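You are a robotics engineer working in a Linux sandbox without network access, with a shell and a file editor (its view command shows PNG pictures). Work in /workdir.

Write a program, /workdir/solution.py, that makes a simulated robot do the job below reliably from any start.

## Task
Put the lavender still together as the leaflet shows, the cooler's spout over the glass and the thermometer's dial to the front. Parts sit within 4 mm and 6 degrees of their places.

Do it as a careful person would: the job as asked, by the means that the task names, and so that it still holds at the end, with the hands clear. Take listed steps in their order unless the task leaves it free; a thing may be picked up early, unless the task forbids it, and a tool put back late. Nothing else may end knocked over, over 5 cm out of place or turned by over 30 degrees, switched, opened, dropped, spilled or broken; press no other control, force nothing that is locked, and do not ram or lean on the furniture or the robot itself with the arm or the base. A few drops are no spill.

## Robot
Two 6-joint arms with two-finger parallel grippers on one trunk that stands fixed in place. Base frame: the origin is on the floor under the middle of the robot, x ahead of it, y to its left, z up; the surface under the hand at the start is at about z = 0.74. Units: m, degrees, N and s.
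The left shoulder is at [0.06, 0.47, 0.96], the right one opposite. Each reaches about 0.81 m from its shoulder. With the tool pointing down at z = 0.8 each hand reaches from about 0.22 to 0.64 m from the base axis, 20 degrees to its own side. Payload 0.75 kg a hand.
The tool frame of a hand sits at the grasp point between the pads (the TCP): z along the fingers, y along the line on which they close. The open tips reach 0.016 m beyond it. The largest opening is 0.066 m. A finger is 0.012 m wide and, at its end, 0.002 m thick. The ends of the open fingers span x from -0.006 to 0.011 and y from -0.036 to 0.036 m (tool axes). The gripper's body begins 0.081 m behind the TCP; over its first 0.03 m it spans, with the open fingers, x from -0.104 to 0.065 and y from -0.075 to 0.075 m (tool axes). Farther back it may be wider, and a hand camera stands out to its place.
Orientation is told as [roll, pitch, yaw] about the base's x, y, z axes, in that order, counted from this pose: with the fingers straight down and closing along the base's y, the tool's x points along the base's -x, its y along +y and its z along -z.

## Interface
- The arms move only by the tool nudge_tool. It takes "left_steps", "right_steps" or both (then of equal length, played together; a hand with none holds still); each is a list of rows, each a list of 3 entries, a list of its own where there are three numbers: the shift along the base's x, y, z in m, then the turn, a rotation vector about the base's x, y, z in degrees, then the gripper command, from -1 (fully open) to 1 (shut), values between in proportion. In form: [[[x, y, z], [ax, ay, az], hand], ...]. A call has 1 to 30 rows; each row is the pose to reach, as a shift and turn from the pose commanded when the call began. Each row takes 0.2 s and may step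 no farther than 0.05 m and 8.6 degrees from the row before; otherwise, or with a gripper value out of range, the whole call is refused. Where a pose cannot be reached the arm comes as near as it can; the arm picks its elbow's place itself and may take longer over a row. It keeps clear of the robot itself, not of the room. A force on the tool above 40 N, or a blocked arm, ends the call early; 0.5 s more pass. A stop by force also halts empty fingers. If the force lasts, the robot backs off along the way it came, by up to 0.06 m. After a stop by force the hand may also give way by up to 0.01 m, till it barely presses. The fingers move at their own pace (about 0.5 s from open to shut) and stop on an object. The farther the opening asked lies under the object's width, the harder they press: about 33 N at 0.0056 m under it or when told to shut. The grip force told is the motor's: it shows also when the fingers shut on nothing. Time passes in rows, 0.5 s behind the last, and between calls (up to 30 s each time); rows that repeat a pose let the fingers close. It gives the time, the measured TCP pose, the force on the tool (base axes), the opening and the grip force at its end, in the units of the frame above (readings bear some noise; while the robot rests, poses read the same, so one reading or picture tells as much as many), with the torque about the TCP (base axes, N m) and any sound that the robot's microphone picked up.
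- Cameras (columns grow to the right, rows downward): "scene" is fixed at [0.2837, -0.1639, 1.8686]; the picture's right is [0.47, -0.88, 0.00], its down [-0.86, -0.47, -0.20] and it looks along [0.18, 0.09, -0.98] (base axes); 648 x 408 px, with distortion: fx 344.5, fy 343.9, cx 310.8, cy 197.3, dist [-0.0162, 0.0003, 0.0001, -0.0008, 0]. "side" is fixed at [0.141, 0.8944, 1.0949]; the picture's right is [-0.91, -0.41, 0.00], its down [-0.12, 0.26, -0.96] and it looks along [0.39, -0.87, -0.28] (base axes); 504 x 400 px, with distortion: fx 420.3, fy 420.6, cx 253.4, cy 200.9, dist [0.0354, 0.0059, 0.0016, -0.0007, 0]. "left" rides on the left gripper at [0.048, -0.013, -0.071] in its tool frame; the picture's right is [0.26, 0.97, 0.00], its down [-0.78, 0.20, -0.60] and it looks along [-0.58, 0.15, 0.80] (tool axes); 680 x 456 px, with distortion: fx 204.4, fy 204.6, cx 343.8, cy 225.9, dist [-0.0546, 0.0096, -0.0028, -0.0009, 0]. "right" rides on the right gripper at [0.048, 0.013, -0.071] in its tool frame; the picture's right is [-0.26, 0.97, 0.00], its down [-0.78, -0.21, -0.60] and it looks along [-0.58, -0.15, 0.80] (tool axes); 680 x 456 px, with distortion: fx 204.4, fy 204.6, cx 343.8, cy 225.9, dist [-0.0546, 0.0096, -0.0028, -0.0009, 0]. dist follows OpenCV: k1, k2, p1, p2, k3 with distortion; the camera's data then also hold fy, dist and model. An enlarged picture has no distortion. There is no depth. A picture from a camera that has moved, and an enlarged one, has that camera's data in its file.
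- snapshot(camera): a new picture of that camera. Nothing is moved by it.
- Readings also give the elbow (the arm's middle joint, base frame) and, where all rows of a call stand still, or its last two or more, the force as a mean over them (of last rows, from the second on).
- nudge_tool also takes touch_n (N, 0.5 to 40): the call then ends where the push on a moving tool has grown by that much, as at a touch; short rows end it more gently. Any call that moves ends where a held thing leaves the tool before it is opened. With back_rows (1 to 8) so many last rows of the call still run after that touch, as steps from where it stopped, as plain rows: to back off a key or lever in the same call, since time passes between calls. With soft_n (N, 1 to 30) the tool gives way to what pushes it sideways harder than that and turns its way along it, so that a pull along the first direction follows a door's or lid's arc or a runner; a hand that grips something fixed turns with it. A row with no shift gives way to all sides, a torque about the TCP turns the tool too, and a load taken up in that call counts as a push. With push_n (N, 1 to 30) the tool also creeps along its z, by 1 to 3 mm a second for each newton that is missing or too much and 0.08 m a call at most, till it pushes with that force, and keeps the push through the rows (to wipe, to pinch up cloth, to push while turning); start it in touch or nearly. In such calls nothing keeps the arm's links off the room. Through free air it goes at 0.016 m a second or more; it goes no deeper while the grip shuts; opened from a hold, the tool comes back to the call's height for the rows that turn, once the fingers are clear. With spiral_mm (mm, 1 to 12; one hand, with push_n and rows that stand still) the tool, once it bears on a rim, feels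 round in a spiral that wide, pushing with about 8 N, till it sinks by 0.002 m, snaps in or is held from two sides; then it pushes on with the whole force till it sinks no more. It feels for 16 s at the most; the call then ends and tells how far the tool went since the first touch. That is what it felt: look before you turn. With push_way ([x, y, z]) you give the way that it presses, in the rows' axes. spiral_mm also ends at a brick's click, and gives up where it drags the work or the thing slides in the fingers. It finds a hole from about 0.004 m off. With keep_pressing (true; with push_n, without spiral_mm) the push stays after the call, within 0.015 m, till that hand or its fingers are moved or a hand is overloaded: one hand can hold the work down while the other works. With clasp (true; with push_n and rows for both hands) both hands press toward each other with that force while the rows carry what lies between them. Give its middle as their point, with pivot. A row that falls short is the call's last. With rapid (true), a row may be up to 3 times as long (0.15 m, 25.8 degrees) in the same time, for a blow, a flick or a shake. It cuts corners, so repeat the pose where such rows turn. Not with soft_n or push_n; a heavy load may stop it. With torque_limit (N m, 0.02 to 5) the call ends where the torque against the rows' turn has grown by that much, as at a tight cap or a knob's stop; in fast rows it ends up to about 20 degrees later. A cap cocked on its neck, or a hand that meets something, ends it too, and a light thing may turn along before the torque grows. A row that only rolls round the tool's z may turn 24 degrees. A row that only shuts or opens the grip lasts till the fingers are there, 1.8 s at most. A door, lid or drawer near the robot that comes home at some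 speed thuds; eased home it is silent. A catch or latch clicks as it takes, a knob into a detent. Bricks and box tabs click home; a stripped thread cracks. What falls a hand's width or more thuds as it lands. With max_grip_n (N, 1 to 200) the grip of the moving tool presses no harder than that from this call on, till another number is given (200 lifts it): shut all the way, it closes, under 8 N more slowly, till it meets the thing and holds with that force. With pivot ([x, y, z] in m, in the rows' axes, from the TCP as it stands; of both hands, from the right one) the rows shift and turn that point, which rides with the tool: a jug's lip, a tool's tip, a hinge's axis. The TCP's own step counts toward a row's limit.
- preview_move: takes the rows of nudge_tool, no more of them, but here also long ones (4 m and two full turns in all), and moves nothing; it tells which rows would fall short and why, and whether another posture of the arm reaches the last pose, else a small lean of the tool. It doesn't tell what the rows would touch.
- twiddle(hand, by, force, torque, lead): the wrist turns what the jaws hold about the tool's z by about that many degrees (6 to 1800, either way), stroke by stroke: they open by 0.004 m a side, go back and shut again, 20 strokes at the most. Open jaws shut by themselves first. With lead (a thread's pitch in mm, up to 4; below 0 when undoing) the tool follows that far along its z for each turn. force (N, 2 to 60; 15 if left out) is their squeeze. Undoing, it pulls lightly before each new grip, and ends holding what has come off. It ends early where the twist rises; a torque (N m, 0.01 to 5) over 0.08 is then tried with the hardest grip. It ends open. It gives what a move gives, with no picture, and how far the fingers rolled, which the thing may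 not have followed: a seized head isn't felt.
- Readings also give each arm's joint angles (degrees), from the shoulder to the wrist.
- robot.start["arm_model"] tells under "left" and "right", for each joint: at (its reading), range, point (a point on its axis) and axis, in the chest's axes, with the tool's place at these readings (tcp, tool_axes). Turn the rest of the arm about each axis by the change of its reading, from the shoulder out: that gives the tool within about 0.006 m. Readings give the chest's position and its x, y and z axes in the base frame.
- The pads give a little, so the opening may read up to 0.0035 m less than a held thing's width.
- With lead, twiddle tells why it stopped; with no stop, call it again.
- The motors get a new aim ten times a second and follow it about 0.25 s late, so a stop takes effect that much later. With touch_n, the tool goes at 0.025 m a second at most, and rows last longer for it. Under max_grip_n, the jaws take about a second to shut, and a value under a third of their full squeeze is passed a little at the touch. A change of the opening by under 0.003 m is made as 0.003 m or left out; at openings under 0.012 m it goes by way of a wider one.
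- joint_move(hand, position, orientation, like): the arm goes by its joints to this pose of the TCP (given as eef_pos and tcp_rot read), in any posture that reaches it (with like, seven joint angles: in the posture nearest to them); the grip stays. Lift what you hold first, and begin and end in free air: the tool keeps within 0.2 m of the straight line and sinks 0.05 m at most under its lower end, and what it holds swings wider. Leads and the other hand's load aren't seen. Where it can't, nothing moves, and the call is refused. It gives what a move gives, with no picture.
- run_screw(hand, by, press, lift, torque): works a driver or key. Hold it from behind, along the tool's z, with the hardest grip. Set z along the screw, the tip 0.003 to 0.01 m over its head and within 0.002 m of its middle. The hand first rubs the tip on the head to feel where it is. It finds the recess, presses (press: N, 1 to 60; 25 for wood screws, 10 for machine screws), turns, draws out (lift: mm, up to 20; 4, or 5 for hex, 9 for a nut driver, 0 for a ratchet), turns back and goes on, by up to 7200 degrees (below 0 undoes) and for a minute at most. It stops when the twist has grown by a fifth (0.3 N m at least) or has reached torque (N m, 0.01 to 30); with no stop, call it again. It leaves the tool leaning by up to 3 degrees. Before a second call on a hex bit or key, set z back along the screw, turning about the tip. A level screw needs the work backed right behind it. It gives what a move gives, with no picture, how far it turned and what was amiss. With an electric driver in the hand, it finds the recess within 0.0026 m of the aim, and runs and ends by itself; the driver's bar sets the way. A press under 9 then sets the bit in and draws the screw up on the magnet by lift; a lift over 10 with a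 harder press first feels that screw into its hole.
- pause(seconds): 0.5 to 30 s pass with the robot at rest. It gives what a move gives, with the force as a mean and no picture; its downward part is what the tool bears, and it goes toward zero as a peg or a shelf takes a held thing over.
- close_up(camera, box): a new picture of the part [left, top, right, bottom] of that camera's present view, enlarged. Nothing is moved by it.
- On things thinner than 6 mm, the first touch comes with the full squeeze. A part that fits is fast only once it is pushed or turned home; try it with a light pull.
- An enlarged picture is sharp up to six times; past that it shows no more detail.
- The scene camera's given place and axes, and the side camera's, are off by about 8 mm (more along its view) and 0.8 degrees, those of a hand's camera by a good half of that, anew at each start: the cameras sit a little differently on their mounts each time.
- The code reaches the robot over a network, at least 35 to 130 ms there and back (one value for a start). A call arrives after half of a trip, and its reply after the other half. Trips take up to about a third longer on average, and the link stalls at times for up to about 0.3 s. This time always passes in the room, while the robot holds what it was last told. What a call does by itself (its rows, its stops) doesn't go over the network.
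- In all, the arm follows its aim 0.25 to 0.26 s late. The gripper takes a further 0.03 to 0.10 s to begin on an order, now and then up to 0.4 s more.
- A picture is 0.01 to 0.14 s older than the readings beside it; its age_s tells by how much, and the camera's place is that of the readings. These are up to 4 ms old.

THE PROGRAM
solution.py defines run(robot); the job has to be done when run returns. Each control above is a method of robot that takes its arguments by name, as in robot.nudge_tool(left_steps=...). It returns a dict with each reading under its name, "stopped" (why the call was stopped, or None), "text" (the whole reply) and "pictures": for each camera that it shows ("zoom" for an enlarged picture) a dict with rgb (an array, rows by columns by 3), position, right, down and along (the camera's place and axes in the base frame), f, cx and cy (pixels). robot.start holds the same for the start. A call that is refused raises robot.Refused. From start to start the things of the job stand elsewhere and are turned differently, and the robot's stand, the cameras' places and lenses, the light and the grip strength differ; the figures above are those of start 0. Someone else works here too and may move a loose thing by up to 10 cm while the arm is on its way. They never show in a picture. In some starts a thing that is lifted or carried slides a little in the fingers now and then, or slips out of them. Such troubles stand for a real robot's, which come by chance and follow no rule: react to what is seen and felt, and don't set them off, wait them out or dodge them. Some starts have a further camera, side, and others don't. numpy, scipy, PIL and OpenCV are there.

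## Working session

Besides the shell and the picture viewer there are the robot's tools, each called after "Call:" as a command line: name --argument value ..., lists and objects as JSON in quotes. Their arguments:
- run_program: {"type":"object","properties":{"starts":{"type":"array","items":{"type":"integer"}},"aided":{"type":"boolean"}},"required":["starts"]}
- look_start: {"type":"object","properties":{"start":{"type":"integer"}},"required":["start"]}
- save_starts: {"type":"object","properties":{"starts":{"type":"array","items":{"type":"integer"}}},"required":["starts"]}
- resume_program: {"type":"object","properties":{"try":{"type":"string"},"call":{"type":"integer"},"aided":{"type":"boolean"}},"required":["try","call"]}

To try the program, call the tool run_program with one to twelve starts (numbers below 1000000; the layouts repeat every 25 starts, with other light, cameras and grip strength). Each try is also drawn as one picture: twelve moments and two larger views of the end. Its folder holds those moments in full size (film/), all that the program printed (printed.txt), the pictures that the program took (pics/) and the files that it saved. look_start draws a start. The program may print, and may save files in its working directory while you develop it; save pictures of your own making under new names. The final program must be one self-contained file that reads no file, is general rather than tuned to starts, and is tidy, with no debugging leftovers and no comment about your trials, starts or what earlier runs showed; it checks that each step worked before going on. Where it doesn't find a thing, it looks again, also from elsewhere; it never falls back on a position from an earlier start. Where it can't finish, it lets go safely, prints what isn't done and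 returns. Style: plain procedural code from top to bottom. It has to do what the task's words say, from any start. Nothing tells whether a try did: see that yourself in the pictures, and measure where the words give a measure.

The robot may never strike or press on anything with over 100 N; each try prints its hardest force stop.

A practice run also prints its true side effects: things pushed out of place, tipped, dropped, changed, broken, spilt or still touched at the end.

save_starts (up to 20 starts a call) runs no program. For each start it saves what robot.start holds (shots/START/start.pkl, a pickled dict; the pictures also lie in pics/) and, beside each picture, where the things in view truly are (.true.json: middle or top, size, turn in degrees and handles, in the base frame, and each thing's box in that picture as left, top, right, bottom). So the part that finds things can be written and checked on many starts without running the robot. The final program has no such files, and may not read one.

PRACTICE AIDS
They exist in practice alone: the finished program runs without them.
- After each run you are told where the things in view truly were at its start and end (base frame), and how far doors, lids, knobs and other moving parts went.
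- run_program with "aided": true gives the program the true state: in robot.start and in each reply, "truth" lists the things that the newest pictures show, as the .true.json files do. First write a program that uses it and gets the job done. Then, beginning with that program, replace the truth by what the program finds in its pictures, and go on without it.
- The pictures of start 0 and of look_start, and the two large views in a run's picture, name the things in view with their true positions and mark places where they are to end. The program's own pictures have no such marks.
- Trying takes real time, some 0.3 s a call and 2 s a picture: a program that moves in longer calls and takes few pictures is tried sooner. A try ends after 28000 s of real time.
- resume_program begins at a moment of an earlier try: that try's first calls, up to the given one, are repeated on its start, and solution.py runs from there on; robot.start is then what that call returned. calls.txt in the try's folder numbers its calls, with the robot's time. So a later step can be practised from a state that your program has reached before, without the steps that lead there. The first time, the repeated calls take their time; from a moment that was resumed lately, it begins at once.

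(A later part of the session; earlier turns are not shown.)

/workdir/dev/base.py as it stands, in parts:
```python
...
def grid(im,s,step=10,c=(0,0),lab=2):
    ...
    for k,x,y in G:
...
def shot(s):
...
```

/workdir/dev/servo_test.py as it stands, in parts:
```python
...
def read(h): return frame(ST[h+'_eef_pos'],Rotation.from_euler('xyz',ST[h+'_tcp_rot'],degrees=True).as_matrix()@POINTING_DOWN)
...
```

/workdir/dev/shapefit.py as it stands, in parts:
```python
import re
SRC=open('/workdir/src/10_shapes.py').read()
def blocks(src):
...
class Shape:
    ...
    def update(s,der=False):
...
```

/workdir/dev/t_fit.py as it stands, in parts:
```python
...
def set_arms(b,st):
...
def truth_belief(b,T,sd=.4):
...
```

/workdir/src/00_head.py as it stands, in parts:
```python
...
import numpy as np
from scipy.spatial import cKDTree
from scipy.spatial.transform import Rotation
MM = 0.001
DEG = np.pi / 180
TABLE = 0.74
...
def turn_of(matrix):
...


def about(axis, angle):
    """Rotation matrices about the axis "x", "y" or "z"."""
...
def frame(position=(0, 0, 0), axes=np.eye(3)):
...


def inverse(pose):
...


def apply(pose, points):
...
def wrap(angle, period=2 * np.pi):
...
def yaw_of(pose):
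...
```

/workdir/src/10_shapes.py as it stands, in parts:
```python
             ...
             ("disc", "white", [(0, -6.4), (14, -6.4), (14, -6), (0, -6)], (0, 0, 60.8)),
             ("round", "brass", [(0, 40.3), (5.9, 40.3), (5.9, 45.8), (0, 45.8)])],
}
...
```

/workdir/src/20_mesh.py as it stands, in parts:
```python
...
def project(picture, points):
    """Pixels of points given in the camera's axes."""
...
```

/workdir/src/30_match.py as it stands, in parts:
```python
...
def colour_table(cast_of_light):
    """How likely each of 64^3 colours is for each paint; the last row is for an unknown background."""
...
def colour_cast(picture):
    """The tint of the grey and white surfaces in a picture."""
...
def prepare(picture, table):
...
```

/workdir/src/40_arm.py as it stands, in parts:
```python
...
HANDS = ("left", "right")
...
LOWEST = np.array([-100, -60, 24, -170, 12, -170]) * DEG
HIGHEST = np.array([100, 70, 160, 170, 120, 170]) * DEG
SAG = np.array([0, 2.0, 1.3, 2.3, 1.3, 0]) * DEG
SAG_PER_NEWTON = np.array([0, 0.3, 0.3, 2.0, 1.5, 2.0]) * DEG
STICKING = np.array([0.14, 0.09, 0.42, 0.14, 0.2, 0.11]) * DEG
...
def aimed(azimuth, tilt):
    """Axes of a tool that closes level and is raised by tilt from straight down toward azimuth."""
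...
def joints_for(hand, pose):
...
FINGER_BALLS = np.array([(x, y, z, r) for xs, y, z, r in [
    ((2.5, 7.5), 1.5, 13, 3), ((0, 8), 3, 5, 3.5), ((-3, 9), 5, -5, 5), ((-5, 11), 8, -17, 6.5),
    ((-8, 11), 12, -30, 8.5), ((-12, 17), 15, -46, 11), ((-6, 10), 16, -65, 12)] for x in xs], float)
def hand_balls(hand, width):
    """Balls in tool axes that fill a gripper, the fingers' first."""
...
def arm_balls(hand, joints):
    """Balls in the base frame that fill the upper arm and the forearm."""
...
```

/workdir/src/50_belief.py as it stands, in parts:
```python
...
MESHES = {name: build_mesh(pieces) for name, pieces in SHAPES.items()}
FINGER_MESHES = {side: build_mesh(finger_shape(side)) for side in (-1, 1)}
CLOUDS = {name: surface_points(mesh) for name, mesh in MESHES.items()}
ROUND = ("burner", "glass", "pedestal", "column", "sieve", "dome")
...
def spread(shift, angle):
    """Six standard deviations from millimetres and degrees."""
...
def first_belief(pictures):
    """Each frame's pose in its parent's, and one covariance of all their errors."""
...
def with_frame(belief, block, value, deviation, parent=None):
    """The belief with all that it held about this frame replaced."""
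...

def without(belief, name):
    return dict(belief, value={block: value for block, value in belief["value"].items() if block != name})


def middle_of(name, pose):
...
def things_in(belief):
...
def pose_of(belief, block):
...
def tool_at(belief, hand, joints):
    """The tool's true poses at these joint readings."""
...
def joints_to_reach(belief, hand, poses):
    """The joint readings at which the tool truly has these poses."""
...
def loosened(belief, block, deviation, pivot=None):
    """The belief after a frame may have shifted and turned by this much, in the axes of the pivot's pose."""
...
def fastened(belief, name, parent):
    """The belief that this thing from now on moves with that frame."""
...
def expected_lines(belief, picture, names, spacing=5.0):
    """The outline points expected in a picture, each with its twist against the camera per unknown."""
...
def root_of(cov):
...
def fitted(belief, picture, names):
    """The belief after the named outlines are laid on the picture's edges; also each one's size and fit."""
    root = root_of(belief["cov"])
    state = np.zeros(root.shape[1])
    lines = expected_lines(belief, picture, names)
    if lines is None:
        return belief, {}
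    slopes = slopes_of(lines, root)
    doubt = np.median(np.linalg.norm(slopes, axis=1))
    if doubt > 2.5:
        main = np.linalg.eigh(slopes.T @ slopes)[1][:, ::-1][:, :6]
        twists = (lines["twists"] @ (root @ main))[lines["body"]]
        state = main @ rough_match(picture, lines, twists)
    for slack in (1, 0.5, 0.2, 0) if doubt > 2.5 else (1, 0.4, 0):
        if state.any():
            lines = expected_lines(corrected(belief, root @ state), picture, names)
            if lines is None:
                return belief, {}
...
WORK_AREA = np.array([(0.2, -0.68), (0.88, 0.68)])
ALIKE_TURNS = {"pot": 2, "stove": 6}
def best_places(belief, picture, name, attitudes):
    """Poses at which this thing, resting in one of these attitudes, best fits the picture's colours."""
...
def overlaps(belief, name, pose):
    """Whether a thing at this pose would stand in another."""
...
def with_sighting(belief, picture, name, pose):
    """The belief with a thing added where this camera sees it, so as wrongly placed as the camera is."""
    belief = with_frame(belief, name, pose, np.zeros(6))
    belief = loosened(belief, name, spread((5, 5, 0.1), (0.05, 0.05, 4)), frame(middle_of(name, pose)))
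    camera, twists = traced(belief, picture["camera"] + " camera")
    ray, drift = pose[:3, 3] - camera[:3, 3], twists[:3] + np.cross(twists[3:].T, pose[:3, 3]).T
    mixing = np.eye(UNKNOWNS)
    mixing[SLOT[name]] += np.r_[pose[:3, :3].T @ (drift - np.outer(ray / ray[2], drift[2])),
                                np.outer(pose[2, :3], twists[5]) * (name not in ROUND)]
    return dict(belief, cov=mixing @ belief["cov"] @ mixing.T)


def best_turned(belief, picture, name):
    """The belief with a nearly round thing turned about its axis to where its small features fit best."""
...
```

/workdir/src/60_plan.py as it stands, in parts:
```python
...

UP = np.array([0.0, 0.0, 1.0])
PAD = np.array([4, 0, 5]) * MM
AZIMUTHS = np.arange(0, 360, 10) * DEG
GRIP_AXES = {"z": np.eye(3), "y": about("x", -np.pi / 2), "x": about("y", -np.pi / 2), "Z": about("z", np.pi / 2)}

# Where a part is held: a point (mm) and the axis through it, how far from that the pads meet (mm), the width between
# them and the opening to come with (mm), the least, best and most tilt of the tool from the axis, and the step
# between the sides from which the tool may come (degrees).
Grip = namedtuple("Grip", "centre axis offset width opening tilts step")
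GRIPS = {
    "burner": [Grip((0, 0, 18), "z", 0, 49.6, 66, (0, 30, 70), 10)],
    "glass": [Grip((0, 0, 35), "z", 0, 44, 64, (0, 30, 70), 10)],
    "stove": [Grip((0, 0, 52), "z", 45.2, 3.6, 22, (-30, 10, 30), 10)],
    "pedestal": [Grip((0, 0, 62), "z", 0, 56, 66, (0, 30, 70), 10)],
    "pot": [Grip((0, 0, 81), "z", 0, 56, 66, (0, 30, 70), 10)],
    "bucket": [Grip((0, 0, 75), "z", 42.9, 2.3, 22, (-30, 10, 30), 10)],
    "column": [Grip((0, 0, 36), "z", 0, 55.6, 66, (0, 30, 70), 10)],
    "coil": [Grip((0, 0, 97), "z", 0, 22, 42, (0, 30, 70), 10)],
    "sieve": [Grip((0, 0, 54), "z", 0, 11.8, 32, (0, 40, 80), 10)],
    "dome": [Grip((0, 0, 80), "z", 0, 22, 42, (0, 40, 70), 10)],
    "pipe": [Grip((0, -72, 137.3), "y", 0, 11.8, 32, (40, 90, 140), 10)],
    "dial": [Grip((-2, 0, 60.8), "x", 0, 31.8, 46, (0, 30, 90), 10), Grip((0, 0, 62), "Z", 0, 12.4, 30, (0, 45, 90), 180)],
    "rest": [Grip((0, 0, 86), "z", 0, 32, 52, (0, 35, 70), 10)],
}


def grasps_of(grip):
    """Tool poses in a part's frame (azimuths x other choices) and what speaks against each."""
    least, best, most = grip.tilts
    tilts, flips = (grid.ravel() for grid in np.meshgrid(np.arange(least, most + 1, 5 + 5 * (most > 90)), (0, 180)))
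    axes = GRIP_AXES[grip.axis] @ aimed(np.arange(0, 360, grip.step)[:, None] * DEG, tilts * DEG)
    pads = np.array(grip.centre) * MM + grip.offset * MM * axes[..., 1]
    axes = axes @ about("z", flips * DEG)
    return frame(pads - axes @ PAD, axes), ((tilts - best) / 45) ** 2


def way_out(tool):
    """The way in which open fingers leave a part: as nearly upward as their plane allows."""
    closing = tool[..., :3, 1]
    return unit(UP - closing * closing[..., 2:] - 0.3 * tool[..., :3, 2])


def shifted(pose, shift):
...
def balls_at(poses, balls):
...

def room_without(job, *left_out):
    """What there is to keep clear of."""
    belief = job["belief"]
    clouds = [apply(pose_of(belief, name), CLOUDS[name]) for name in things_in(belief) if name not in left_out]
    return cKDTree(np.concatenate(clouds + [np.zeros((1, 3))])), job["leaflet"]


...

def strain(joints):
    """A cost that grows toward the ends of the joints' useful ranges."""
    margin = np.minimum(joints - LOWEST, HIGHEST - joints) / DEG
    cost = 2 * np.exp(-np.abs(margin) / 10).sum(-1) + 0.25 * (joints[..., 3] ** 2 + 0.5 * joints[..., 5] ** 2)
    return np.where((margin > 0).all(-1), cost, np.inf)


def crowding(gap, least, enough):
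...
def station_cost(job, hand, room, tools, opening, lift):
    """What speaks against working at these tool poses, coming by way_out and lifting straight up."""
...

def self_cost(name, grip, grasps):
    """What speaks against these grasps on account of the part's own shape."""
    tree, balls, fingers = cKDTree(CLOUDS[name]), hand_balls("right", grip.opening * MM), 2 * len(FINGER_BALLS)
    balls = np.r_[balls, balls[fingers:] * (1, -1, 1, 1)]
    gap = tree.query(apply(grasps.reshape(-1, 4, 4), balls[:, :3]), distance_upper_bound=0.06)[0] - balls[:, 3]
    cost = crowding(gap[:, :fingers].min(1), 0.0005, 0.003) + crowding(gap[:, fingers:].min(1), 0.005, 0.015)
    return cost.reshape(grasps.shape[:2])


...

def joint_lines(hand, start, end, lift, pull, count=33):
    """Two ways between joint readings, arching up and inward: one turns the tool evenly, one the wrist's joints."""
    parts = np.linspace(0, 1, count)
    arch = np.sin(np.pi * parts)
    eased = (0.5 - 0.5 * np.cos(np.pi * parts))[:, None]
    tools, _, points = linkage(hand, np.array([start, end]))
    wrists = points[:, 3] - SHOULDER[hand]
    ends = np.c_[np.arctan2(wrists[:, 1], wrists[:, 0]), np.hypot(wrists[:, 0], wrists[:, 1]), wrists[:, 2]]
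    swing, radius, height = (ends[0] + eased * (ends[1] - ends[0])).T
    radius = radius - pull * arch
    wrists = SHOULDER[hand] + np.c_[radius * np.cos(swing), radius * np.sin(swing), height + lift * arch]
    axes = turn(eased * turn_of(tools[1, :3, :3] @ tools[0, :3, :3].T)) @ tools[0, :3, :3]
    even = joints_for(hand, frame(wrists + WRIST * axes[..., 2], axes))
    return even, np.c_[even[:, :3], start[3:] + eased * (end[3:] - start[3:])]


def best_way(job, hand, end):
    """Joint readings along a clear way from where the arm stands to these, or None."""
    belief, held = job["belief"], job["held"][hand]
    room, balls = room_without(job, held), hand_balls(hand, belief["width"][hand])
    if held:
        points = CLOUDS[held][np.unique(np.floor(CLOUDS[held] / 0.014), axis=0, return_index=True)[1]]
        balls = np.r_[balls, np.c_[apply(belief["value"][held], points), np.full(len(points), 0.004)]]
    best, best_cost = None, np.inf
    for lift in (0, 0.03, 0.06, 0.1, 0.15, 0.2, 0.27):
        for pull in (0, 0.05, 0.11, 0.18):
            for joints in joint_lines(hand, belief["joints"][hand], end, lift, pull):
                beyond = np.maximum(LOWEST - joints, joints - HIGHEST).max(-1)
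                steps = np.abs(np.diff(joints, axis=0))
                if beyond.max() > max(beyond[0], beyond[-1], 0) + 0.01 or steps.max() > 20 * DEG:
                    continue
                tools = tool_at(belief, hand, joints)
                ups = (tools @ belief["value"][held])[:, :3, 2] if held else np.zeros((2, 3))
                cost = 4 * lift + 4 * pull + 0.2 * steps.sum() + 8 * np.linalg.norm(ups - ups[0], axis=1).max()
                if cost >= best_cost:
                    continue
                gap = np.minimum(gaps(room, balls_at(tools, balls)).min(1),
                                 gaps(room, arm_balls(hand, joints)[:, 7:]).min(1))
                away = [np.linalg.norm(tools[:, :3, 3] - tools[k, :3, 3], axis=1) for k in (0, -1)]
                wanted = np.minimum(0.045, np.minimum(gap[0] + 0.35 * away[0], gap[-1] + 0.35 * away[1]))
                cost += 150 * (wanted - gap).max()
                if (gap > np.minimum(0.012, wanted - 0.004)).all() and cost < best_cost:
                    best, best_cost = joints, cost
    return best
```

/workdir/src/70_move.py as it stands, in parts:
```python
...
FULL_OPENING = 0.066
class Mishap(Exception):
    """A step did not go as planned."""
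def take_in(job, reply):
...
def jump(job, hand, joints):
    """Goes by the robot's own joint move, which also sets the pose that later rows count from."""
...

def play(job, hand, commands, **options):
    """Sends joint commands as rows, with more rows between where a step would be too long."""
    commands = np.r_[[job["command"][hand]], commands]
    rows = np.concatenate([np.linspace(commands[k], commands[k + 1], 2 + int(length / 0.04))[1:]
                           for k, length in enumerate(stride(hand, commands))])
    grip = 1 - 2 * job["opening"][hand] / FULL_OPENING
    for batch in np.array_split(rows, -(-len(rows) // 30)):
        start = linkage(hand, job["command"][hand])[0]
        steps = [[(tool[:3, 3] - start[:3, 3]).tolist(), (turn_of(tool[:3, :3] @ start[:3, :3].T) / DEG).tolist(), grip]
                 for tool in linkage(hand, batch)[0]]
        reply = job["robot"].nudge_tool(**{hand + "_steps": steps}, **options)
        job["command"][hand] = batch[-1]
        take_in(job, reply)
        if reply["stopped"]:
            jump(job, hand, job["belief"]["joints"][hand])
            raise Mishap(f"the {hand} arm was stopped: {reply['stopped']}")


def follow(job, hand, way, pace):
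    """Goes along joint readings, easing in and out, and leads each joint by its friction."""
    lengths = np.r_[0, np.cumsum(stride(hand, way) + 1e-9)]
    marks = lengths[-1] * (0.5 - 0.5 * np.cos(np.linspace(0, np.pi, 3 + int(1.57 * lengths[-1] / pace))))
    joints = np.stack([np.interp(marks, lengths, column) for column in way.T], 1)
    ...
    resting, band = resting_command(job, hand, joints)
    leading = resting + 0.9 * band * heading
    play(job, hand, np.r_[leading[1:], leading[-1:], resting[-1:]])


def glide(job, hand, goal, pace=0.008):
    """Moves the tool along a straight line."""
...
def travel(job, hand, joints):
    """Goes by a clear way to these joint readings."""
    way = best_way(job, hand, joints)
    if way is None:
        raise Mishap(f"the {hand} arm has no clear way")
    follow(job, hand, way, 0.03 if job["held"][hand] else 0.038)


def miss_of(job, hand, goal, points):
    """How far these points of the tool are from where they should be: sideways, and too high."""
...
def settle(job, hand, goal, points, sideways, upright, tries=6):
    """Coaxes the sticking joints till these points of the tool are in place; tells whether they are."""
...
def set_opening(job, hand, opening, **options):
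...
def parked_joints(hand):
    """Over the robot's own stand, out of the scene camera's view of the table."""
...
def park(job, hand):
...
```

```bash
cd /workdir && python3 - <<'E'
s=open('src/60_plan.py').read()
a=s.index("UP = np.array");b=s.index("def way_out")
s=s[:a]+'''UP = np.array([0.0, 0.0, 1.0])
PAD = np.array([4, 0, 5]) * MM
GRIP_AXES = {"z": np.eye(3), "y": about("x", -np.pi / 2), "x": about("y", -np.pi / 2), "faces": about("z", np.pi / 2)}

# Where a part is held: a point (mm) and the axis through it, how far from that the pads meet, the width between
# them and the opening to come with (mm), and the least, best and most tilt of the tool from the axis (degrees).
Grip = namedtuple("Grip", "centre axis offset width opening tilts")
GRIPS = {
    "burner": [Grip((0, 0, 19), "z", 0, 49.6, 66, (0, 30, 70))],
    "glass": [Grip((0, 0, 35), "z", 0, 44, 64, (0, 30, 70))],
    "stove": [Grip((0, 0, 50), "z", 45.2, 3.6, 22, (-30, 10, 30))],
    "pedestal": [Grip((0, 0, 61), "z", 0, 56, 66, (0, 30, 70))],
    "pot": [Grip((0, 0, 81), "z", 0, 56, 66, (0, 30, 70))],
    "bucket": [Grip((0, 0, 73), "z", 42.7, 2.3, 22, (-30, 10, 30))],
    "column": [Grip((0, 0, 35), "z", 0, 55.6, 66, (0, 30, 70))],
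    "coil": [Grip((0, 0, 96), "z", 0, 22, 42, (0, 30, 70))],
    "sieve": [Grip((0, 0, 53), "z", 0, 11.8, 32, (0, 40, 80))],
    "dome": [Grip((0, 0, 79), "z", 0, 22, 42, (0, 40, 70))],
    "pipe": [Grip((0, -72, 137.3), "y", 0, 11.8, 32, (40, 90, 140))],
    "dial": [Grip((0, 0, 60), "faces", 0, 12.4, 30, (0, 45, 90)), Grip((-1, 0, 60.8), "x", 0, 31.8, 46, (0, 30, 90))],
    "rest": [Grip((0, 0, 84), "z", 0, 32, 52, (0, 35, 70))],
}


def grasps_of(grip):
    """Tool poses in a part's frame (azimuths x other choices) and what speaks against each."""
    least, best, most = grip.tilts
    tilts, flips = (grid.ravel() for grid in np.meshgrid(np.arange(least, most + 1, 5 + 5 * (most > 90)), (0, 180)))
    azimuths = np.arange(0, 360, 180 if grip.axis == "faces" else 10)
    axes = GRIP_AXES[grip.axis] @ aimed(azimuths[:, None] * DEG, tilts * DEG)
    pads = np.array(grip.centre) * MM + grip.offset * MM * axes[..., 1]
    axes = axes @ about("z", flips * DEG)
    return frame(pads - axes @ PAD, axes), ((tilts - best) / 45) ** 2


'''+s[b:]
a=s.index("def room_without");b=s.index("def strain")
s=s[:a]+'''def with_load(belief, name):
    """A thing and what stands on it and goes with it."""
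    return [other for other in things_in(belief) if name and name in (other, belief["parent"][other])]


def cloud_of(belief, names, axes=np.eye(4)):
    """The points of these things, in the given frame."""
    return np.concatenate([apply(inverse(axes) @ pose_of(belief, name), CLOUDS[name]) for name in names])


def room_without(job, name):
    """What there is to keep clear of."""
    belief = job["belief"]
    others = [other for other in things_in(belief) if other not in with_load(belief, name)]
    return cKDTree(cloud_of(belief, others) if others else np.zeros((1, 3))), job["leaflet"]


def gaps(room, balls, floor=TABLE):
    """How far each ball is from the things, the table, the leaning leaflet and the robot's own stand."""
    tree, leaflet = room
    x, y, z, radius = np.moveaxis(balls, -1, 0)
    return np.min([tree.query(balls[..., :3], distance_upper_bound=0.12)[0], z - floor,
                   np.max([leaflet + 0.3 * (z - TABLE) - x, 0.05 - y, z - TABLE - 0.35], 0),
                   np.maximum(x - 0.2, z - 0.83),
                   np.maximum(np.hypot(x - 0.06, np.abs(y) - 0.47) - 0.1, z - 1.03)], 0) - radius


'''+s[b:]
a=s.index("def self_cost");b=s.index("def joint_lines")
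s=s[:a]+'''def self_cost(cloud, grip, grasps):
    """What speaks against these grasps on account of the part's own shape."""
    balls, fingers = hand_balls("right", grip.opening * MM), 2 * len(FINGER_BALLS)
    balls = np.r_[balls, balls[fingers:] * (1, -1, 1, 1)]
    centres = apply(grasps.reshape(-1, 4, 4), balls[:, :3])
    gap = cKDTree(cloud).query(centres, distance_upper_bound=0.06)[0] - balls[:, 3]
    cost = crowding(gap[:, :fingers].min(1), 0.0005, 0.003) + crowding(gap[:, fingers:].min(1), 0.005, 0.015)
    return cost.reshape(grasps.shape[:2])


def grasp_costs(job, name, stops):
    """For each grip and hand: the grasps, and what speaks against each of them at each stop."""
    belief, room = job["belief"], room_without(job, name)
    cloud = cloud_of(belief, with_load(belief, name), pose_of(belief, name))
    for grip in GRIPS[name]:
        grasps, cost = grasps_of(grip)
        cost = (cost + self_cost(cloud, grip, grasps)) / 2
        alike = 1 if grip.axis != "z" else len(grasps) if name in ROUND else ALIKE_TURNS.get(name, 1)
        for hand in HANDS:
            yield hand, grip, grasps, alike, np.array([
                cost + station_cost(job, hand, room, stop.pose @ grasps, grip.opening * MM, stop.clear * MM + 0.01)
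                for stop in stops])


def moves_between(job, name, start, goal):
    """The hands and grasps that take a part from start to goal, or to a pose that looks the same; the best first."""
    moves = []
    for hand, grip, grasps, alike, (taking, giving) in grasp_costs(job, name, (start, goal)):
        for steps in range(0, len(grasps), len(grasps) // alike):
            end = goal.pose @ frame(axes=about("z", 2 * np.pi * steps / len(grasps)))
            twist = np.linalg.norm(turn_of(end[:3, :3] @ start.pose[:3, :3].T))
            total = (taking + np.roll(giving, -steps, 0)).ravel() + 0.3 * twist ** 2
            moves += [Move(total[k], hand, grip, grasps.reshape(-1, 4, 4)[k], start, goal._replace(pose=end))
                      for k in np.argsort(total)[:12] if np.isfinite(total[k])]
    return sorted(moves, key=lambda move: move.cost)


'''+s[b:]
s=s.replace('''def grasps_of''','''# A pose at which a part is taken or left, what it stands on there, and the lifts (mm) from which it goes in and
# at which it is clear of all.
Stop = namedtuple("Stop", "pose support entry clear")
Move = namedtuple("Move", "cost hand grip grasp start goal")


def grasps_of''').replace('''(0, 35, 70))],
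}


# A pose''','''(0, 35, 70))],
}

# A pose''')
a=s.index("def best_way")
s=s[:a]+'''def best_way(job, hand, start, end, name=None, grasp=None):
    """Joint readings along a clear way between these two, with the named thing held by this grasp; or None."""
    belief, room, balls = job["belief"], room_without(job, name), hand_balls(hand, job["opening"][hand])
    if name:
        points = cloud_of(belief, with_load(belief, name), pose_of(belief, name) @ grasp)
        points = points[np.unique(np.floor(points / 0.014), axis=0, return_index=True)[1]]
        balls = np.r_[balls, np.c_[points, np.full(len(points), 0.004)]]
    best, best_cost = None, np.inf
    for lift in (0, 0.03, 0.06, 0.1, 0.15, 0.2, 0.27)[:1 if name == "rest" else None]:
        for pull in (0, 0.05, 0.11, 0.16, 0.21):
            for joints in joint_lines(hand, start, end, lift, pull):
                beyond = np.maximum(LOWEST - joints, joints - HIGHEST).max(-1)
                steps = np.abs(np.diff(joints, axis=0))
                if beyond.max() > max(beyond[0], beyond[-1], 0) + 0.01 or steps.max() > 20 * DEG:
                    continue
                tools = tool_at(belief, hand, joints)
                ups = (tools @ inverse(grasp))[:, 2, :3] if name else np.zeros((2, 3))
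                cost = 4 * lift + 4 * pull + 0.2 * steps.sum() + 8 * np.linalg.norm(ups - ups[0], axis=1).max()
                if cost >= best_cost:
                    continue
                moving = np.concatenate([balls_at(tools, balls), arm_balls(hand, joints)[:, 7:]], 1)
                gap, height = gaps(room, moving, 0).min(1), (moving[..., 2] - moving[..., 3]).min(1) - TABLE
                away = [np.linalg.norm(tools[:, :3, 3] - tools[k, :3, 3], axis=1) for k in (0, -1)]
                wanted = np.minimum(0.045, np.minimum(gap[0] + 0.35 * away[0], gap[-1] + 0.35 * away[1]))
                cost += 150 * (wanted - gap).max()
                clear = (gap > np.minimum(0.012, wanted - 0.004)) & (height > min(height[0], height[-1], 0.04) - 0.004)
                if clear.all() and cost < best_cost:
                    best, best_cost = joints, cost
    return best
'''
open('src/60_plan.py','w').write(s)

s=open('src/70_move.py').read()
s=s.replace('''    way = best_way(job, hand, joints)
''','''    belief, name = job["belief"], job["held"][hand]
    way = best_way(job, hand, belief["joints"][hand], joints, name, inverse(belief["value"][name]) if name else None)
''')
s=s.replace("0.03 if job[\"held\"][hand] else 0.038","0.028 if name else 0.038")
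s=s.replace('''    leading = resting + 0.9 * band * heading
    play(job, hand, np.r_[leading[1:], leading[-1:], resting[-1:]])''','''    leading = resting + 0.95 * band * heading
    play(job, hand, np.r_[leading[1:], leading[-1:], leading[-1:], resting[-1:]])''')
open('src/70_move.py','w').write(s)
s=open('src/40_arm.py').read()
s=s.replace("np.array([0, 0.3, 0.3, 2.0, 1.5, 2.0])","np.array([0, 0.4, 0.3, 1.0, 1.0, 1.0])")
open('src/40_arm.py','w').write(s)
s=open('src/10_shapes.py').read()
s=s.replace('''             ("round", "brass", [(0, 40.3), (5.9, 40.3), (5.9, 45.8), (0, 45.8)])],''','''             ("round", "brass", [(0, 40.3), (5.9, 40.3), (5.9, 45.8), (0, 45.8)]),
             ("round", "steel", [(0, 20), (2, 20), (2, 40.3), (0, 40.3)])],''')
open('src/10_shapes.py','w').write(s)
E
git init -q 2>/dev/null; mv src/80_job.py /tmp/80_job_old.py
cat > src/75_look.py <<'E'


# ---------------------------------------------------------------- looking

GOOD_FIT, POOR_FIT = 0.45, 0.3
SEARCH_ORDER = ["board", "rest", "pot", "bucket", "dome", "stove", "pedestal", "coil", "column", "burner", "sieve",
                "glass"]
VIEWS = [(0.4, 0.12, 1.05, -25, 5), (0.4, 0.32, 1.0, 10, 15), (0.52, 0.25, 1.0, -70, 25), (0.45, 0.1, 0.97, -10, 20)]


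def picture_of(job, camera, around=None):
    """A new picture; an enlarged one of the given points, where they are in view."""
    picture = None
    if around is not None:
        lens = job["lenses"][camera]
        local = apply(inverse(pose_of(job["belief"], camera + " camera")), around)
        pixels, size = project(lens, local), np.array(lens["rgb"].shape[1::-1])
        half = max(*(np.ptp(pixels, axis=0) / size / 2 * 1.15), 1 / 12) * size
        low = np.clip((pixels.min(0) + pixels.max(0)) / 2 - half, 0, np.maximum(size - 2 * half, 0))
        if half[0] < 0.45 * size[0] and local[:, 2].min() > 0.02:
            box = np.r_[low, low + 2 * half].astype(int).tolist()
            picture = job["robot"].close_up(camera=camera, box=box)["pictures"]["zoom"]
    picture = picture or job["robot"].snapshot(camera=camera)["pictures"][camera]
    if camera not in job["colours"]:
        job["colours"][camera] = colour_table(colour_cast(job["lenses"][camera]))
    return prepare(dict(picture, camera=camera), job["colours"][camera])


def surroundings(belief, names, margin):
    points = cloud_of(belief, names)[::10]
    return np.r_[points - (margin, 0, 0), points + (margin, 0, 0), points - (0, margin, 0), points + (0, margin, 0)]


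def overview(job):
    corners = [(x, y, TABLE) for x in WORK_AREA[:, 0] for y in WORK_AREA[:, 1]]
    return picture_of(job, "scene", np.array(corners))


def fit_of(fits, names):
    """How well the named things fit a picture, taken together."""
    counts, qualities = np.array([fits.get(name, (0, 0)) for name in names]).T
    return counts @ qualities / (counts.sum() + 2)


def resting_attitudes(name):
    """The poses in which a part can lie on the table when it has fallen over, with its middle over the origin."""
    mesh = MESHES[name]
    centre = mesh["areas"] @ mesh["centres"] / mesh["areas"].sum()
    planes = ConvexHull(mesh["points"]).equations
    heights = -(planes[:, :3] @ centre + planes[:, 3])
    feet = centre + heights[:, None] * planes[:, :3]
    stable = np.flatnonzero((feet @ planes[:, :3].T + planes[:, 3]).max(1) < 0.0005)
    told_by = slice(0, 3) if name in ("pipe", "dial") else slice(2, 3)
    downs, attitudes = [-UP] * (name not in ("pipe", "dial")), []
    for k in stable[np.argsort(heights[stable])]:
        down = planes[k, :3]
        if all(np.abs(down - other)[told_by].max() > 0.25 for other in downs):
            axes = Rotation.align_vectors([-UP], [down])[0].as_matrix()
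            downs.append(down)
            attitudes.append(frame(heights[k] * UP - axes @ centre, axes))
    return attitudes


def attitudes_of(name, fallen):
    """The poses about the origin in which to look for a thing."""
    yaws = frame(axes=about("z", np.arange(0, 360, 10 if name in ("board", "rest", "pipe") else 20) * DEG))
    if name in ("board", "rest"):
        return list(yaws @ frame(-middle_of(name, np.eye(4)) * (1, 1, 0)))
    attitudes = [] if name in ("pipe", "dial") else [frame()]
    for attitude in resting_attitudes(name) if fallen else []:
        attitudes += [attitude] if attitude[2, 2] < -0.99 else list(yaws @ attitude)
    return attitudes


def with_riders(belief, names):
    """The belief with the pipe and the thermometer, if they are named, on the pipe rest."""
    if "pipe" in names:
        belief = with_frame(belief, "pipe", frame(), spread((0.7, 0.7, 0.2), 0.3), "rest")
    if "dial" in names:
        belief = with_frame(belief, "dial", frame((0, 0.046, 0)), spread((0.5, 0.5, 0.2), (0.5, 0.5, 4)), "rest")
    return belief


def find(job, name, picture, fallen=False):
    """Searches a picture for a thing and checks the likeliest places closely; tells whether it was found."""
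    names = [name] + job["on rest"] * (name == "rest")
    belief, guesses, best = without(job["belief"], *names), [], GOOD_FIT
    for score, pose in best_places(belief, picture, name, attitudes_of(name, fallen)):
        if len(guesses) < 4 + 6 * fallen and not overlaps(belief, name, pose) \
                and all(np.abs(pose - guess[1]).max() > 0.025 for guess in guesses):
            trial = with_riders(with_sighting(belief, picture, name, pose), names[1:])
            trial, fits = fitted(trial, picture, names)
            guesses.append((score + fit_of(fits, names), pose, trial))
    for _, _, trial in sorted(guesses, key=lambda guess: -guess[0])[:2 + fallen]:
        close = picture_of(job, picture["camera"], surroundings(trial, [name], 0.03))
        trial, fits = fitted(loosened(trial, name, spread((1.5, 1.5, 0), 0)), close, names)
        if name in ("pot", "bucket", "stove", "coil"):
            trial = loosened(best_turned(trial, close, name), name, spread(0, (0, 0, 4)))
            trial, fits = fitted(trial, close, names)
        if fit_of(fits, names) > best:
            job["belief"], best = trial, fit_of(fits, names)
            if not fallen:
                break
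    return best > GOOD_FIT


def sought(belief, picture, name, wider):
    """Lays a thing on a picture, both close to where it is believed to be and as far off as the wider belief allows."""
    names = with_load(belief, name)
    near, far = fitted(belief, picture, names), fitted(wider, picture, names)
    return far if fit_of(far[1], names) > max(fit_of(near[1], names) + 0.04, POOR_FIT) else near


def look(job, camera, name=None, slack=None, around=None):
    """Learns from a new picture, in which the named thing may be off by about slack; tells how each thing fits."""
    picture, belief = picture_of(job, camera, around), job["belief"]
    others = [other for other in things_in(belief) if other not in with_load(belief, name)]
    trial, fits = fitted(belief, picture, others)
    sound = [other for other in fits if fits[other][1] > POOR_FIT]
    belief = trial if len(sound) == len(fits) else fitted(belief, picture, sound)[0]
    if name:
        held = name in job["held"].values()
        pivot = pose_of(belief, belief["parent"][name]) @ frame(PAD) if held else \
            frame(middle_of(name, pose_of(belief, name)))
        trial, fit = sought(loosened(belief, name, slack / 6, pivot), picture, name, loosened(belief, name, slack, pivot))
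        belief = trial if fit_of(fit, with_load(belief, name)) > POOR_FIT else belief
        fits.update(fit)
    job["belief"] = belief
    return picture, fits


def go_to_view(job, hand, view):
    x, y, z, azimuth, tilt = view
    side = 1 if hand == "left" else -1
    travel(job, hand, joints_for(hand, frame((x, side * y, z), aimed(side * azimuth * DEG, tilt * DEG))))


def get_to_know(job, hand):
    """Looks at the table from a few sides, to learn how this arm and its camera differ from their readings."""
    for view, opening in zip(VIEWS, (0.066, 0.02, 0.04, 0.066)):
        job["opening"][hand] = opening
        go_to_view(job, hand, view)
        picture = picture_of(job, hand)
        job["belief"] = fitted(job["belief"], picture, [f"{hand} finger {side}" for side in FINGER_MESHES])[0]
        job["belief"] = fitted(job["belief"], picture, things_in(job["belief"]))[0]
    park(job, hand)


def missing(job):
    return [name for name in SEARCH_ORDER + ["pipe", "dial"]
            if name not in job["belief"]["value"] and name not in job["on rest"]]


def search(job, picture):
    for name in missing(job):
        find(job, name, picture, name in job["touched"])
    clouds = [cloud_of(job["belief"], [name]) for name in things_in(job["belief"])]
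    job["leaflet"] = max([job["leaflet"]] + [cloud[:, 0].max() + 0.02 for cloud in clouds if cloud[:, 1].mean() > 0.1])


def search_with_hands(job):
    """Looks for what the scene camera does not show from one place after another."""
    for hand in HANDS:
        for x, y, _, azimuth, tilt in VIEWS:
            if missing(job):
                go_to_view(job, hand, (x - 0.05, y, 1.14, azimuth, tilt + 10))
                search(job, look(job, hand)[0])
        park(job, hand)
    if missing(job):
        raise Mishap("could not find the " + " and the ".join(missing(job)))


def take_stock(job):
    """Checks from above that the loose things are where they were, and looks for those that are not."""
    picture = overview(job)
    for name in things_in(job["belief"]):
        if name != "board" and name not in job["done"] + job["on rest"]:
            names = with_load(job["belief"], name)
            fits = fitted(loosened(job["belief"], name, spread((1.5, 1.5, 0), 0)), picture, names)[1]
            if fit_of(fits, names) < GOOD_FIT and sum(count for count, _ in fits.values()) > 8:
                job["belief"] = without(job["belief"], *names)
    search(job, picture)
E
cat > src/80_handle.py <<'E'


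# ---------------------------------------------------------------- taking and placing

# Each part in the leaflet's order: what it stands on, where on that (mm), and the lifts (mm) from which it goes in
# and at which it is clear of all.
STEPS = {
    "burner": ("board", (18, 85, 16), 10, 25),
    "glass": ("board", (-44, -85, 16), 10, 25),
    "stove": ("board", (18, 85, 16), 10, 58),
    "pedestal": ("board", (18, -85, 16), 10, 25),
    "pot": ("stove", (0, 0, 50), 12, 28),
    "bucket": ("pedestal", (0, 0, 69), 11, 28),
    "column": ("pot", (0, 0, 80), 12, 28),
    "coil": ("bucket", (0, 0, 10), 10, 90),
    "sieve": ("column", (0, 0, 9), 45, 58),
    "dome": ("column", (0, 0, 42), 12, 42),
    "pipe": ("dome", (0, 0, -14.6), 15, 30),
    "dial": ("pipe", (0, 0, 93.6), 24, 38),
}
WEIGHTS = {"burner": 0.9, "glass": 0.6, "stove": 0.6, "pedestal": 0.6, "pot": 1.6, "bucket": 1.1, "column": 0.6,
           "coil": 1.0, "sieve": 0.4, "dome": 0.8, "pipe": 0.6, "dial": 0.3, "rest": 1.4}
BACK = 0.05
SHOVED, SLID, SETTLED = spread((6, 6, 0), (0, 0, 5)), spread((5, 1, 5), (3, 8, 3)), spread(2.5, 3)


def seat_of(job, name):
    """Where a part belongs, going by where the part under it stands."""
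    support, place, entry, clear = STEPS[name]
    belief = job["belief"]
    pose = frame(apply(pose_of(belief, support), np.array(place) * MM), pose_of(belief, "board")[:3, :3])
    if name == "pipe":
        head, tail = apply(pose_of(belief, "dome"), (0, 0, 0.0857)), apply(pose_of(belief, "coil"), (0, 0, 0.105))
        axes = about("z", np.arctan2(tail[0] - head[0], head[1] - tail[1]))
        pose = frame((*(head + tail)[:2] / 2, pose[2, 3]), axes) @ frame((0, 0.085, 0))
    return Stop(pose, support, entry, clear)


def feet_of(name):
    """The points of a part that have to find their seat."""
    return np.array({"pipe": [(0, 0, 92), (0, -170, 18)], "dial": [(0, 0, 20)]}.get(name, [(0, 0, 0)])) * MM


def is_seated(job, name):
    error = inverse(seat_of(job, name).pose) @ pose_of(job["belief"], name)
    miss = apply(error, feet_of(name)) - feet_of(name)
    yaw = 0 if name in ROUND + ("coil",) else wrap(yaw_of(error), 2 * np.pi / ALIKE_TURNS.get(name, 1))
    return np.linalg.norm(miss[:, :2], axis=1).max() < 0.0035 and np.abs(miss[:, 2]).max() < 0.003 \
        and error[2, 2] > np.cos(4.5 * DEG) and abs(yaw) < 4.5 * DEG


def tool_of(job, hand):
    return pose_of(job["belief"], hand + " tool")


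def look_at(job, hand, name, slack, around=None):
    picture, fits = look(job, hand, name, slack, around)
    if fit_of(fits, with_load(job["belief"], name)) < POOR_FIT + 0.05:
        raise Mishap(f"the {name} is not where it should be")
    return picture


def take(job, name, move):
    hand = move.hand
    park(job, HANDS[hand == "left"])
    job["opening"][hand], job["busy"] = move.grip.opening * MM, name
    tool = move.start.pose @ move.grasp
    travel(job, hand, joints_to_reach(job["belief"], hand, shifted(tool, way_out(tool) * BACK)))
    for back in (0.028, 0, 0):
        picture = look_at(job, hand, name, SHOVED if name not in job["touched"] else np.maximum(SHOVED, SETTLED))
        if name == "coil" and back and name not in job["touched"]:
            job["belief"] = loosened(best_turned(job["belief"], picture, name), name, spread(0, (0, 0, 4)))
            job["touched"].add(name)
        if np.abs(pose_of(job["belief"], name) - move.start.pose)[:3].max() > 0.15:
            return False
        tool = pose_of(job["belief"], name) @ move.grasp
        goal = shifted(tool, way_out(tool) * back)
        if np.linalg.norm(goal[:3, 3] - tool_of(job, hand)[:3, 3]) > 0.006:
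            glide(job, hand, goal)
        settle(job, hand, goal, [PAD], 0.002 if back else 0.001, 0.004 if back else 0.0013)
    job["touched"].add(name)
    set_opening(job, hand, 0)
    if not -min(0.005, 0.7 * move.grip.width * MM) < job["belief"]["width"][hand] - move.grip.width * MM < 0.004:
        raise Mishap(f"the fingers did not close on the {name}")
    job["on rest"] = [other for other in job["on rest"] if other != name]
    belief = fastened(job["belief"], name, hand + " tool")
    job["belief"] = loosened(belief, name, spread(1, 1.5), tool_of(job, hand) @ frame(PAD))
    job["held"][hand], job["load"][hand], job["grip width"] = name, WEIGHTS[name], belief["width"][hand]
    glide(job, hand, shifted(tool_of(job, hand), UP * move.start.clear * MM))
    look_at(job, hand, name, SLID)
    return True


def tool_for(job, name, stop, lift):
    """The tool's pose that holds the part this many millimetres over its stop, as things are now believed to stand."""
    pose = stop.pose
    if stop.support:
        seat = seat_of(job, name).pose
        pose = seat @ frame(axes=about("z", np.round(yaw_of(inverse(seat) @ pose) / (10 * DEG)) * 10 * DEG))
    return shifted(pose, UP * lift * MM) @ inverse(job["belief"]["value"][name])


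def bring_to(job, hand, name, stop, lift, sideways, upright):
    feet, goal = apply(job["belief"]["value"][name], feet_of(name)), tool_for(job, name, stop, lift)
    aside, above = miss_of(job, hand, goal, feet)
    if max(aside, abs(above)) > 0.005:
        glide(job, hand, goal)
    settle(job, hand, goal, feet, sideways, upright)


def lower(job, hand, name, stop):
    """Lowers the held part from just over its stop; tells whether it went all the way down."""
    feet = apply(job["belief"]["value"][name], feet_of(name))
    for lift in np.linspace(stop.entry, -1.5, 2 + stop.entry // 20)[1:]:
        glide(job, hand, tool_for(job, name, stop, lift), 0.004)
        if miss_of(job, hand, tool_for(job, name, stop, lift), feet)[1] > 0.007:
            break
    else:
        settle(job, hand, tool_for(job, name, stop, -1), feet, 0.003, 0.002, 2)
    look(job, hand, name, SLID)
    feet = apply(job["belief"]["value"][name], feet_of(name))
    return miss_of(job, hand, tool_for(job, name, stop, 0), feet)[1] < 0.0025


def let_go(job, hand, opening):
    name = job["held"][hand]
    if name:
        job["belief"] = loosened(fastened(job["belief"], name, None), name, spread(0.7, 0.7))
    job["held"][hand], job["load"][hand] = None, 0
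    set_opening(job, hand, opening)
    job["trim"][hand] = np.zeros(6)
    glide(job, hand, shifted(tool_of(job, hand), way_out(tool_of(job, hand)) * BACK))


def put(job, name, move, stop):
    hand = move.hand
    travel(job, hand, joints_to_reach(job["belief"], hand, tool_for(job, name, stop, stop.clear + 5)))
    look_at(job, hand, name, SLID)
    bring_to(job, hand, name, stop, stop.clear, 0.002, 0.004)
    for _ in range(3):
        for _ in range(2):
            look_at(job, hand, name, SLID)
            bring_to(job, hand, name, stop, stop.entry, 0.0008 if stop.support else 0.003, 0.002)
        if lower(job, hand, name, stop):
            let_go(job, hand, move.grip.opening * MM)
            look_at(job, hand, name, SETTLED)
            return
        job["trim"][hand] = np.zeros(6)
        glide(job, hand, tool_for(job, name, stop, stop.entry + 3))
        if stop.support:
            job["belief"] = loosened(job["belief"], stop.support, spread((1, 1, 0.3), 0.2))
    raise Mishap(f"the {name} does not go down")
E
cat > src/85_job.py <<'E'


# ---------------------------------------------------------------- the job

STAGE = frame((-0.165, -0.06, 0))
COMFORTABLE = 6


def on_table(name, pose):
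    return Stop(pose, None, 8, 14 if name == "rest" else 35)


def standing(job, name):
    """The stop at which a part is now."""
    pose = pose_of(job["belief"], name)
    stop = on_table(name, pose)
    if name in STEPS and STEPS[name][0] in job["done"] + ["board"] \
            and np.linalg.norm((pose - seat_of(job, name).pose)[:2, 3]) < 0.03:
        return stop._replace(clear=max(stop.clear, STEPS[name][3]))
    return stop


def best_move(job, name, goal):
    """The best move of a thing to a stop for which there is a clear way, or None."""
    belief = job["belief"]
    for move in moves_between(job, name, standing(job, name), goal)[:15]:
        ends = [joints_to_reach(belief, move.hand, shifted(stop.pose, UP * stop.clear * MM) @ move.grasp)
                for stop in (move.start, move.goal)]
        if best_way(job, move.hand, *ends, name, move.grasp) is not None:
            return move
    return None


def carry_out(job, name, move):
    if move is None:
        raise Mishap(f"there is no way to move the {name}")
    if take(job, name, move):
        job["move"] = move
        put(job, name, move, move.goal)


def shift_rest(job, pose):
    """Slides the pipe rest, just clear of the table, to this pose unless it stands there."""
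    if np.abs(pose_of(job["belief"], "rest") - pose)[:3, 3].max() < 0.02:
        return False
    carry_out(job, "rest", best_move(job, "rest", on_table("rest", pose)))
    return True


def advance(job, name):
    """Makes the next move that brings a part nearer to its seat."""
    if name == "dial" and name in job["on rest"]:
        job.setdefault("rest's place", pose_of(job["belief"], "rest"))
        if shift_rest(job, pose_of(job["belief"], "board") @ STAGE):
            return
    carry_out(job, name, best_move(job, name, seat_of(job, name)))
    if is_seated(job, name):
        job["done"].append(name)


def recover(job):
    """Frees the hands after a mishap, takes them out of the way and finds out how things stand."""
    for hand in HANDS:
        name = job["held"][hand]
        if name and holds(job, hand):
            put(job, name, job["move"], job["move"].start)
        elif np.abs(job["belief"]["joints"][hand] - parked_joints(hand)).max() > 5 * DEG:
            let_go(job, hand, max(job["opening"][hand], min(job["belief"]["width"][hand] + 0.02, FULL_OPENING)))
            if name:
                job["belief"] = without(job["belief"], *with_load(job["belief"], name))
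        park(job, hand)
    take_stock(job)
    search_with_hands(job)
E
cat > src/90_run.py <<'E'


def run(robot):
    lenses = robot.start["pictures"]
    job = {"robot": robot, "lenses": lenses, "colours": {}, "belief": first_belief(lenses), "leaflet": 0.7,
           "command": {}, "trim": dict.fromkeys(HANDS, np.zeros(6)), "load": dict.fromkeys(HANDS, 0),
           "opening": dict.fromkeys(HANDS, FULL_OPENING), "held": dict.fromkeys(HANDS),
           "on rest": ["pipe", "dial"], "touched": set(), "done": []}
    take_in(job, robot.start)
    for hand in HANDS:
        jump(job, hand, parked_joints(hand))
    take_stock(job)
    for hand in HANDS[::-1]:
        get_to_know(job, hand)
    search_with_hands(job)
    mishaps = []
    for _ in range(40):
        try:
            to_do = [name for name in STEPS if name not in job["done"]]
            if to_do:
                advance(job, to_do[0])
            elif "rest's place" not in job or not shift_rest(job, job["rest's place"]):
                break
        except Mishap as mishap:
            mishaps.append(str(mishap))
            print(mishap)
            if len(mishaps) > 6:
                break
            recover(job)
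    for hand in HANDS:
        park(job, hand)
    print("Not done:", [name for name in STEPS if name not in job["done"]])
E
python3 - <<'E'
s=open('/workdir/src/70_move.py').read()
s=s.replace('''def play(job''','''def holds(job, hand):
    """Whether the fingers are still as far apart as when they took hold."""
    return job["belief"]["width"][hand] > max(0.5 * job["grip width"], job["grip width"] - 0.005)


def play(job''')
s=s.replace('''            raise Mishap(f"the {hand} arm was stopped: {reply['stopped']}")
''','''            raise Mishap(f"the {hand} arm was {reply['stopped']}")
        if job["held"][hand] and not holds(job, hand):
            raise Mishap(f"the {job['held'][hand]} slipped out of the fingers")
''')
open('/workdir/src/70_move.py','w').write(s)
s=open('/workdir/src/00_head.py').read()
open('/workdir/src/00_head.py','w').write(s.replace("import cKDTree","import ConvexHull, cKDTree"))
s=open('/workdir/src/50_belief.py').read()
s=s.replace('''def without(belief, name):
    return dict(belief, value={block: value for block, value in belief["value"].items() if block != name})''','''def without(belief, *names):
    return dict(belief, value={block: value for block, value in belief["value"].items() if block not in names})''')
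s=s.replace('''    belief = loosened(belief, name, spread((5, 5, 0.1), (0.05, 0.05, 4)), frame(middle_of(name, pose)))
''','''    slack = spread((5, 5, 0.1), (0.05, 0.05, 4)) if pose[2, 2] > 0.99 else spread((5, 5, 1.5), (4, 4, 8))
    belief = loosened(belief, name, slack, frame(middle_of(name, pose)))
''')
s=s.replace('''    root = root_of(belief["cov"])
    state = np.zeros(root.shape[1])
    lines = expected_lines(belief, picture, names)
    if lines is None:
        return belief, {}
''','''    lines = expected_lines(belief, picture, names)
    if lines is None:
        return belief, {}
    root = root_of(belief["cov"])
    state = np.zeros(root.shape[1])
''')
open('/workdir/src/50_belief.py','w').write(s)
E
cat > dev/t_plan.py <<'E'
exec(open('dev/t_fit.py').read().split("if __name__")[0])
B=frame([.5124,0,TABLE])
def f(job,h,a): return 'az%4d t%3d r%3d q%s'%(np.arctan2(a[1,2],a[0,2])/DEG,np.arccos(-a[2,2])/DEG,np.arcsin(a[2,1])/DEG,np.round(joints_to_reach(job['belief'],h,a)/DEG).astype(int))
def make_job(s):
    st,T=shot(s);b=set_arms(truth_belief(first_belief(st['pictures']),T),st);b=with_riders(b,['pipe','dial'])
    far=max(apply(T[n],CLOUDS[n])[:,0].max() for n in T if T[n][1,3]>0)
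    return {'belief':b,'leaflet':max(.7,far+.02),'held':{h:None for h in HANDS},'opening':{h:.04 for h in HANDS},'done':[],'on rest':['pipe','dial']},T
def show(job,s,n,goal,quiet=False):
    t=time.time();m=best_move(job,n,goal)
    if m is None: print(s,n,'NONE',len(moves_between(job,n,standing(job,n),goal)))
    elif not quiet or m.cost>3.3: print(s,'%-8s'%n,m.hand[0],'%.1f'%m.cost,f(job,m.hand,m.start.pose@m.grasp),'->',f(job,m.hand,m.goal.pose@m.grasp),'%.1fs'%(time.time()-t),flush=True)
    job['belief']=with_frame(job['belief'],n,goal.pose,np.zeros(6))
if __name__=='__main__':
  for s in [int(a) for a in sys.argv[1:]]:
    job,T=make_job(s)
    for n in STEPS:
        if n=='dial': show(job,s,'rest',on_table('rest',B@STAGE))
        show(job,s,n,seat_of(job,n),True);job['done'].append(n)
    show(job,s,'rest',on_table('rest',T['rest']))
E
time python3 dev/t_plan.py 0 1 5 6 7
```

```text
0 rest     r 1.0 az  11 t 25 r  0 q[17 53 53 -3 49  6] -> az  20 t 25 r  0 q[ 61  29  99 -28  36  62] 2.3s
0 rest     r 1.0 az  20 t 25 r  0 q[ 61  29  99 -28  36  62] -> az  11 t 25 r  0 q[17 53 53 -3 49  6] 2.6s
1 burner   l 3.5 az -15 t 19 r  0 q[-4 56 60 -6 45 15] -> az -39 t 19 r  0 q[-39  52  65   0  44   1] 2.4s
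1 rest     r 3.6 az  -2 t 50 r  0 q[ 22  64  42 -36  32  48] -> az  19 t 50 r  0 q[ 68  29 112 -90  35 126] 2.1s
1 rest     r 3.6 az  19 t 50 r  0 q[ 68  29 112 -90  35 126] -> az  -2 t 50 r  0 q[ 22  64  42 -36  32  48] 2.3s
5 rest NONE 12
5 rest NONE 12
6 rest NONE 12
6 rest NONE 12
7 burner   l 4.0 az  19 t 35 r  0 q[-13  57  64  33  34 124] -> az   0 t 35 r  0 q[-48  51  73  42  39 103] 2.3s
7 sieve    r 3.5 az 102 t 54 r  0 q[ -16   32  123   50   69 -157] -> az  50 t 54 r  0 q[50 49 49  1 27 -1] 0.9s
7 rest NONE 12
7 rest NONE 12
real	3m7.426s
user	3m5.087s
sys	0m0.686s
```

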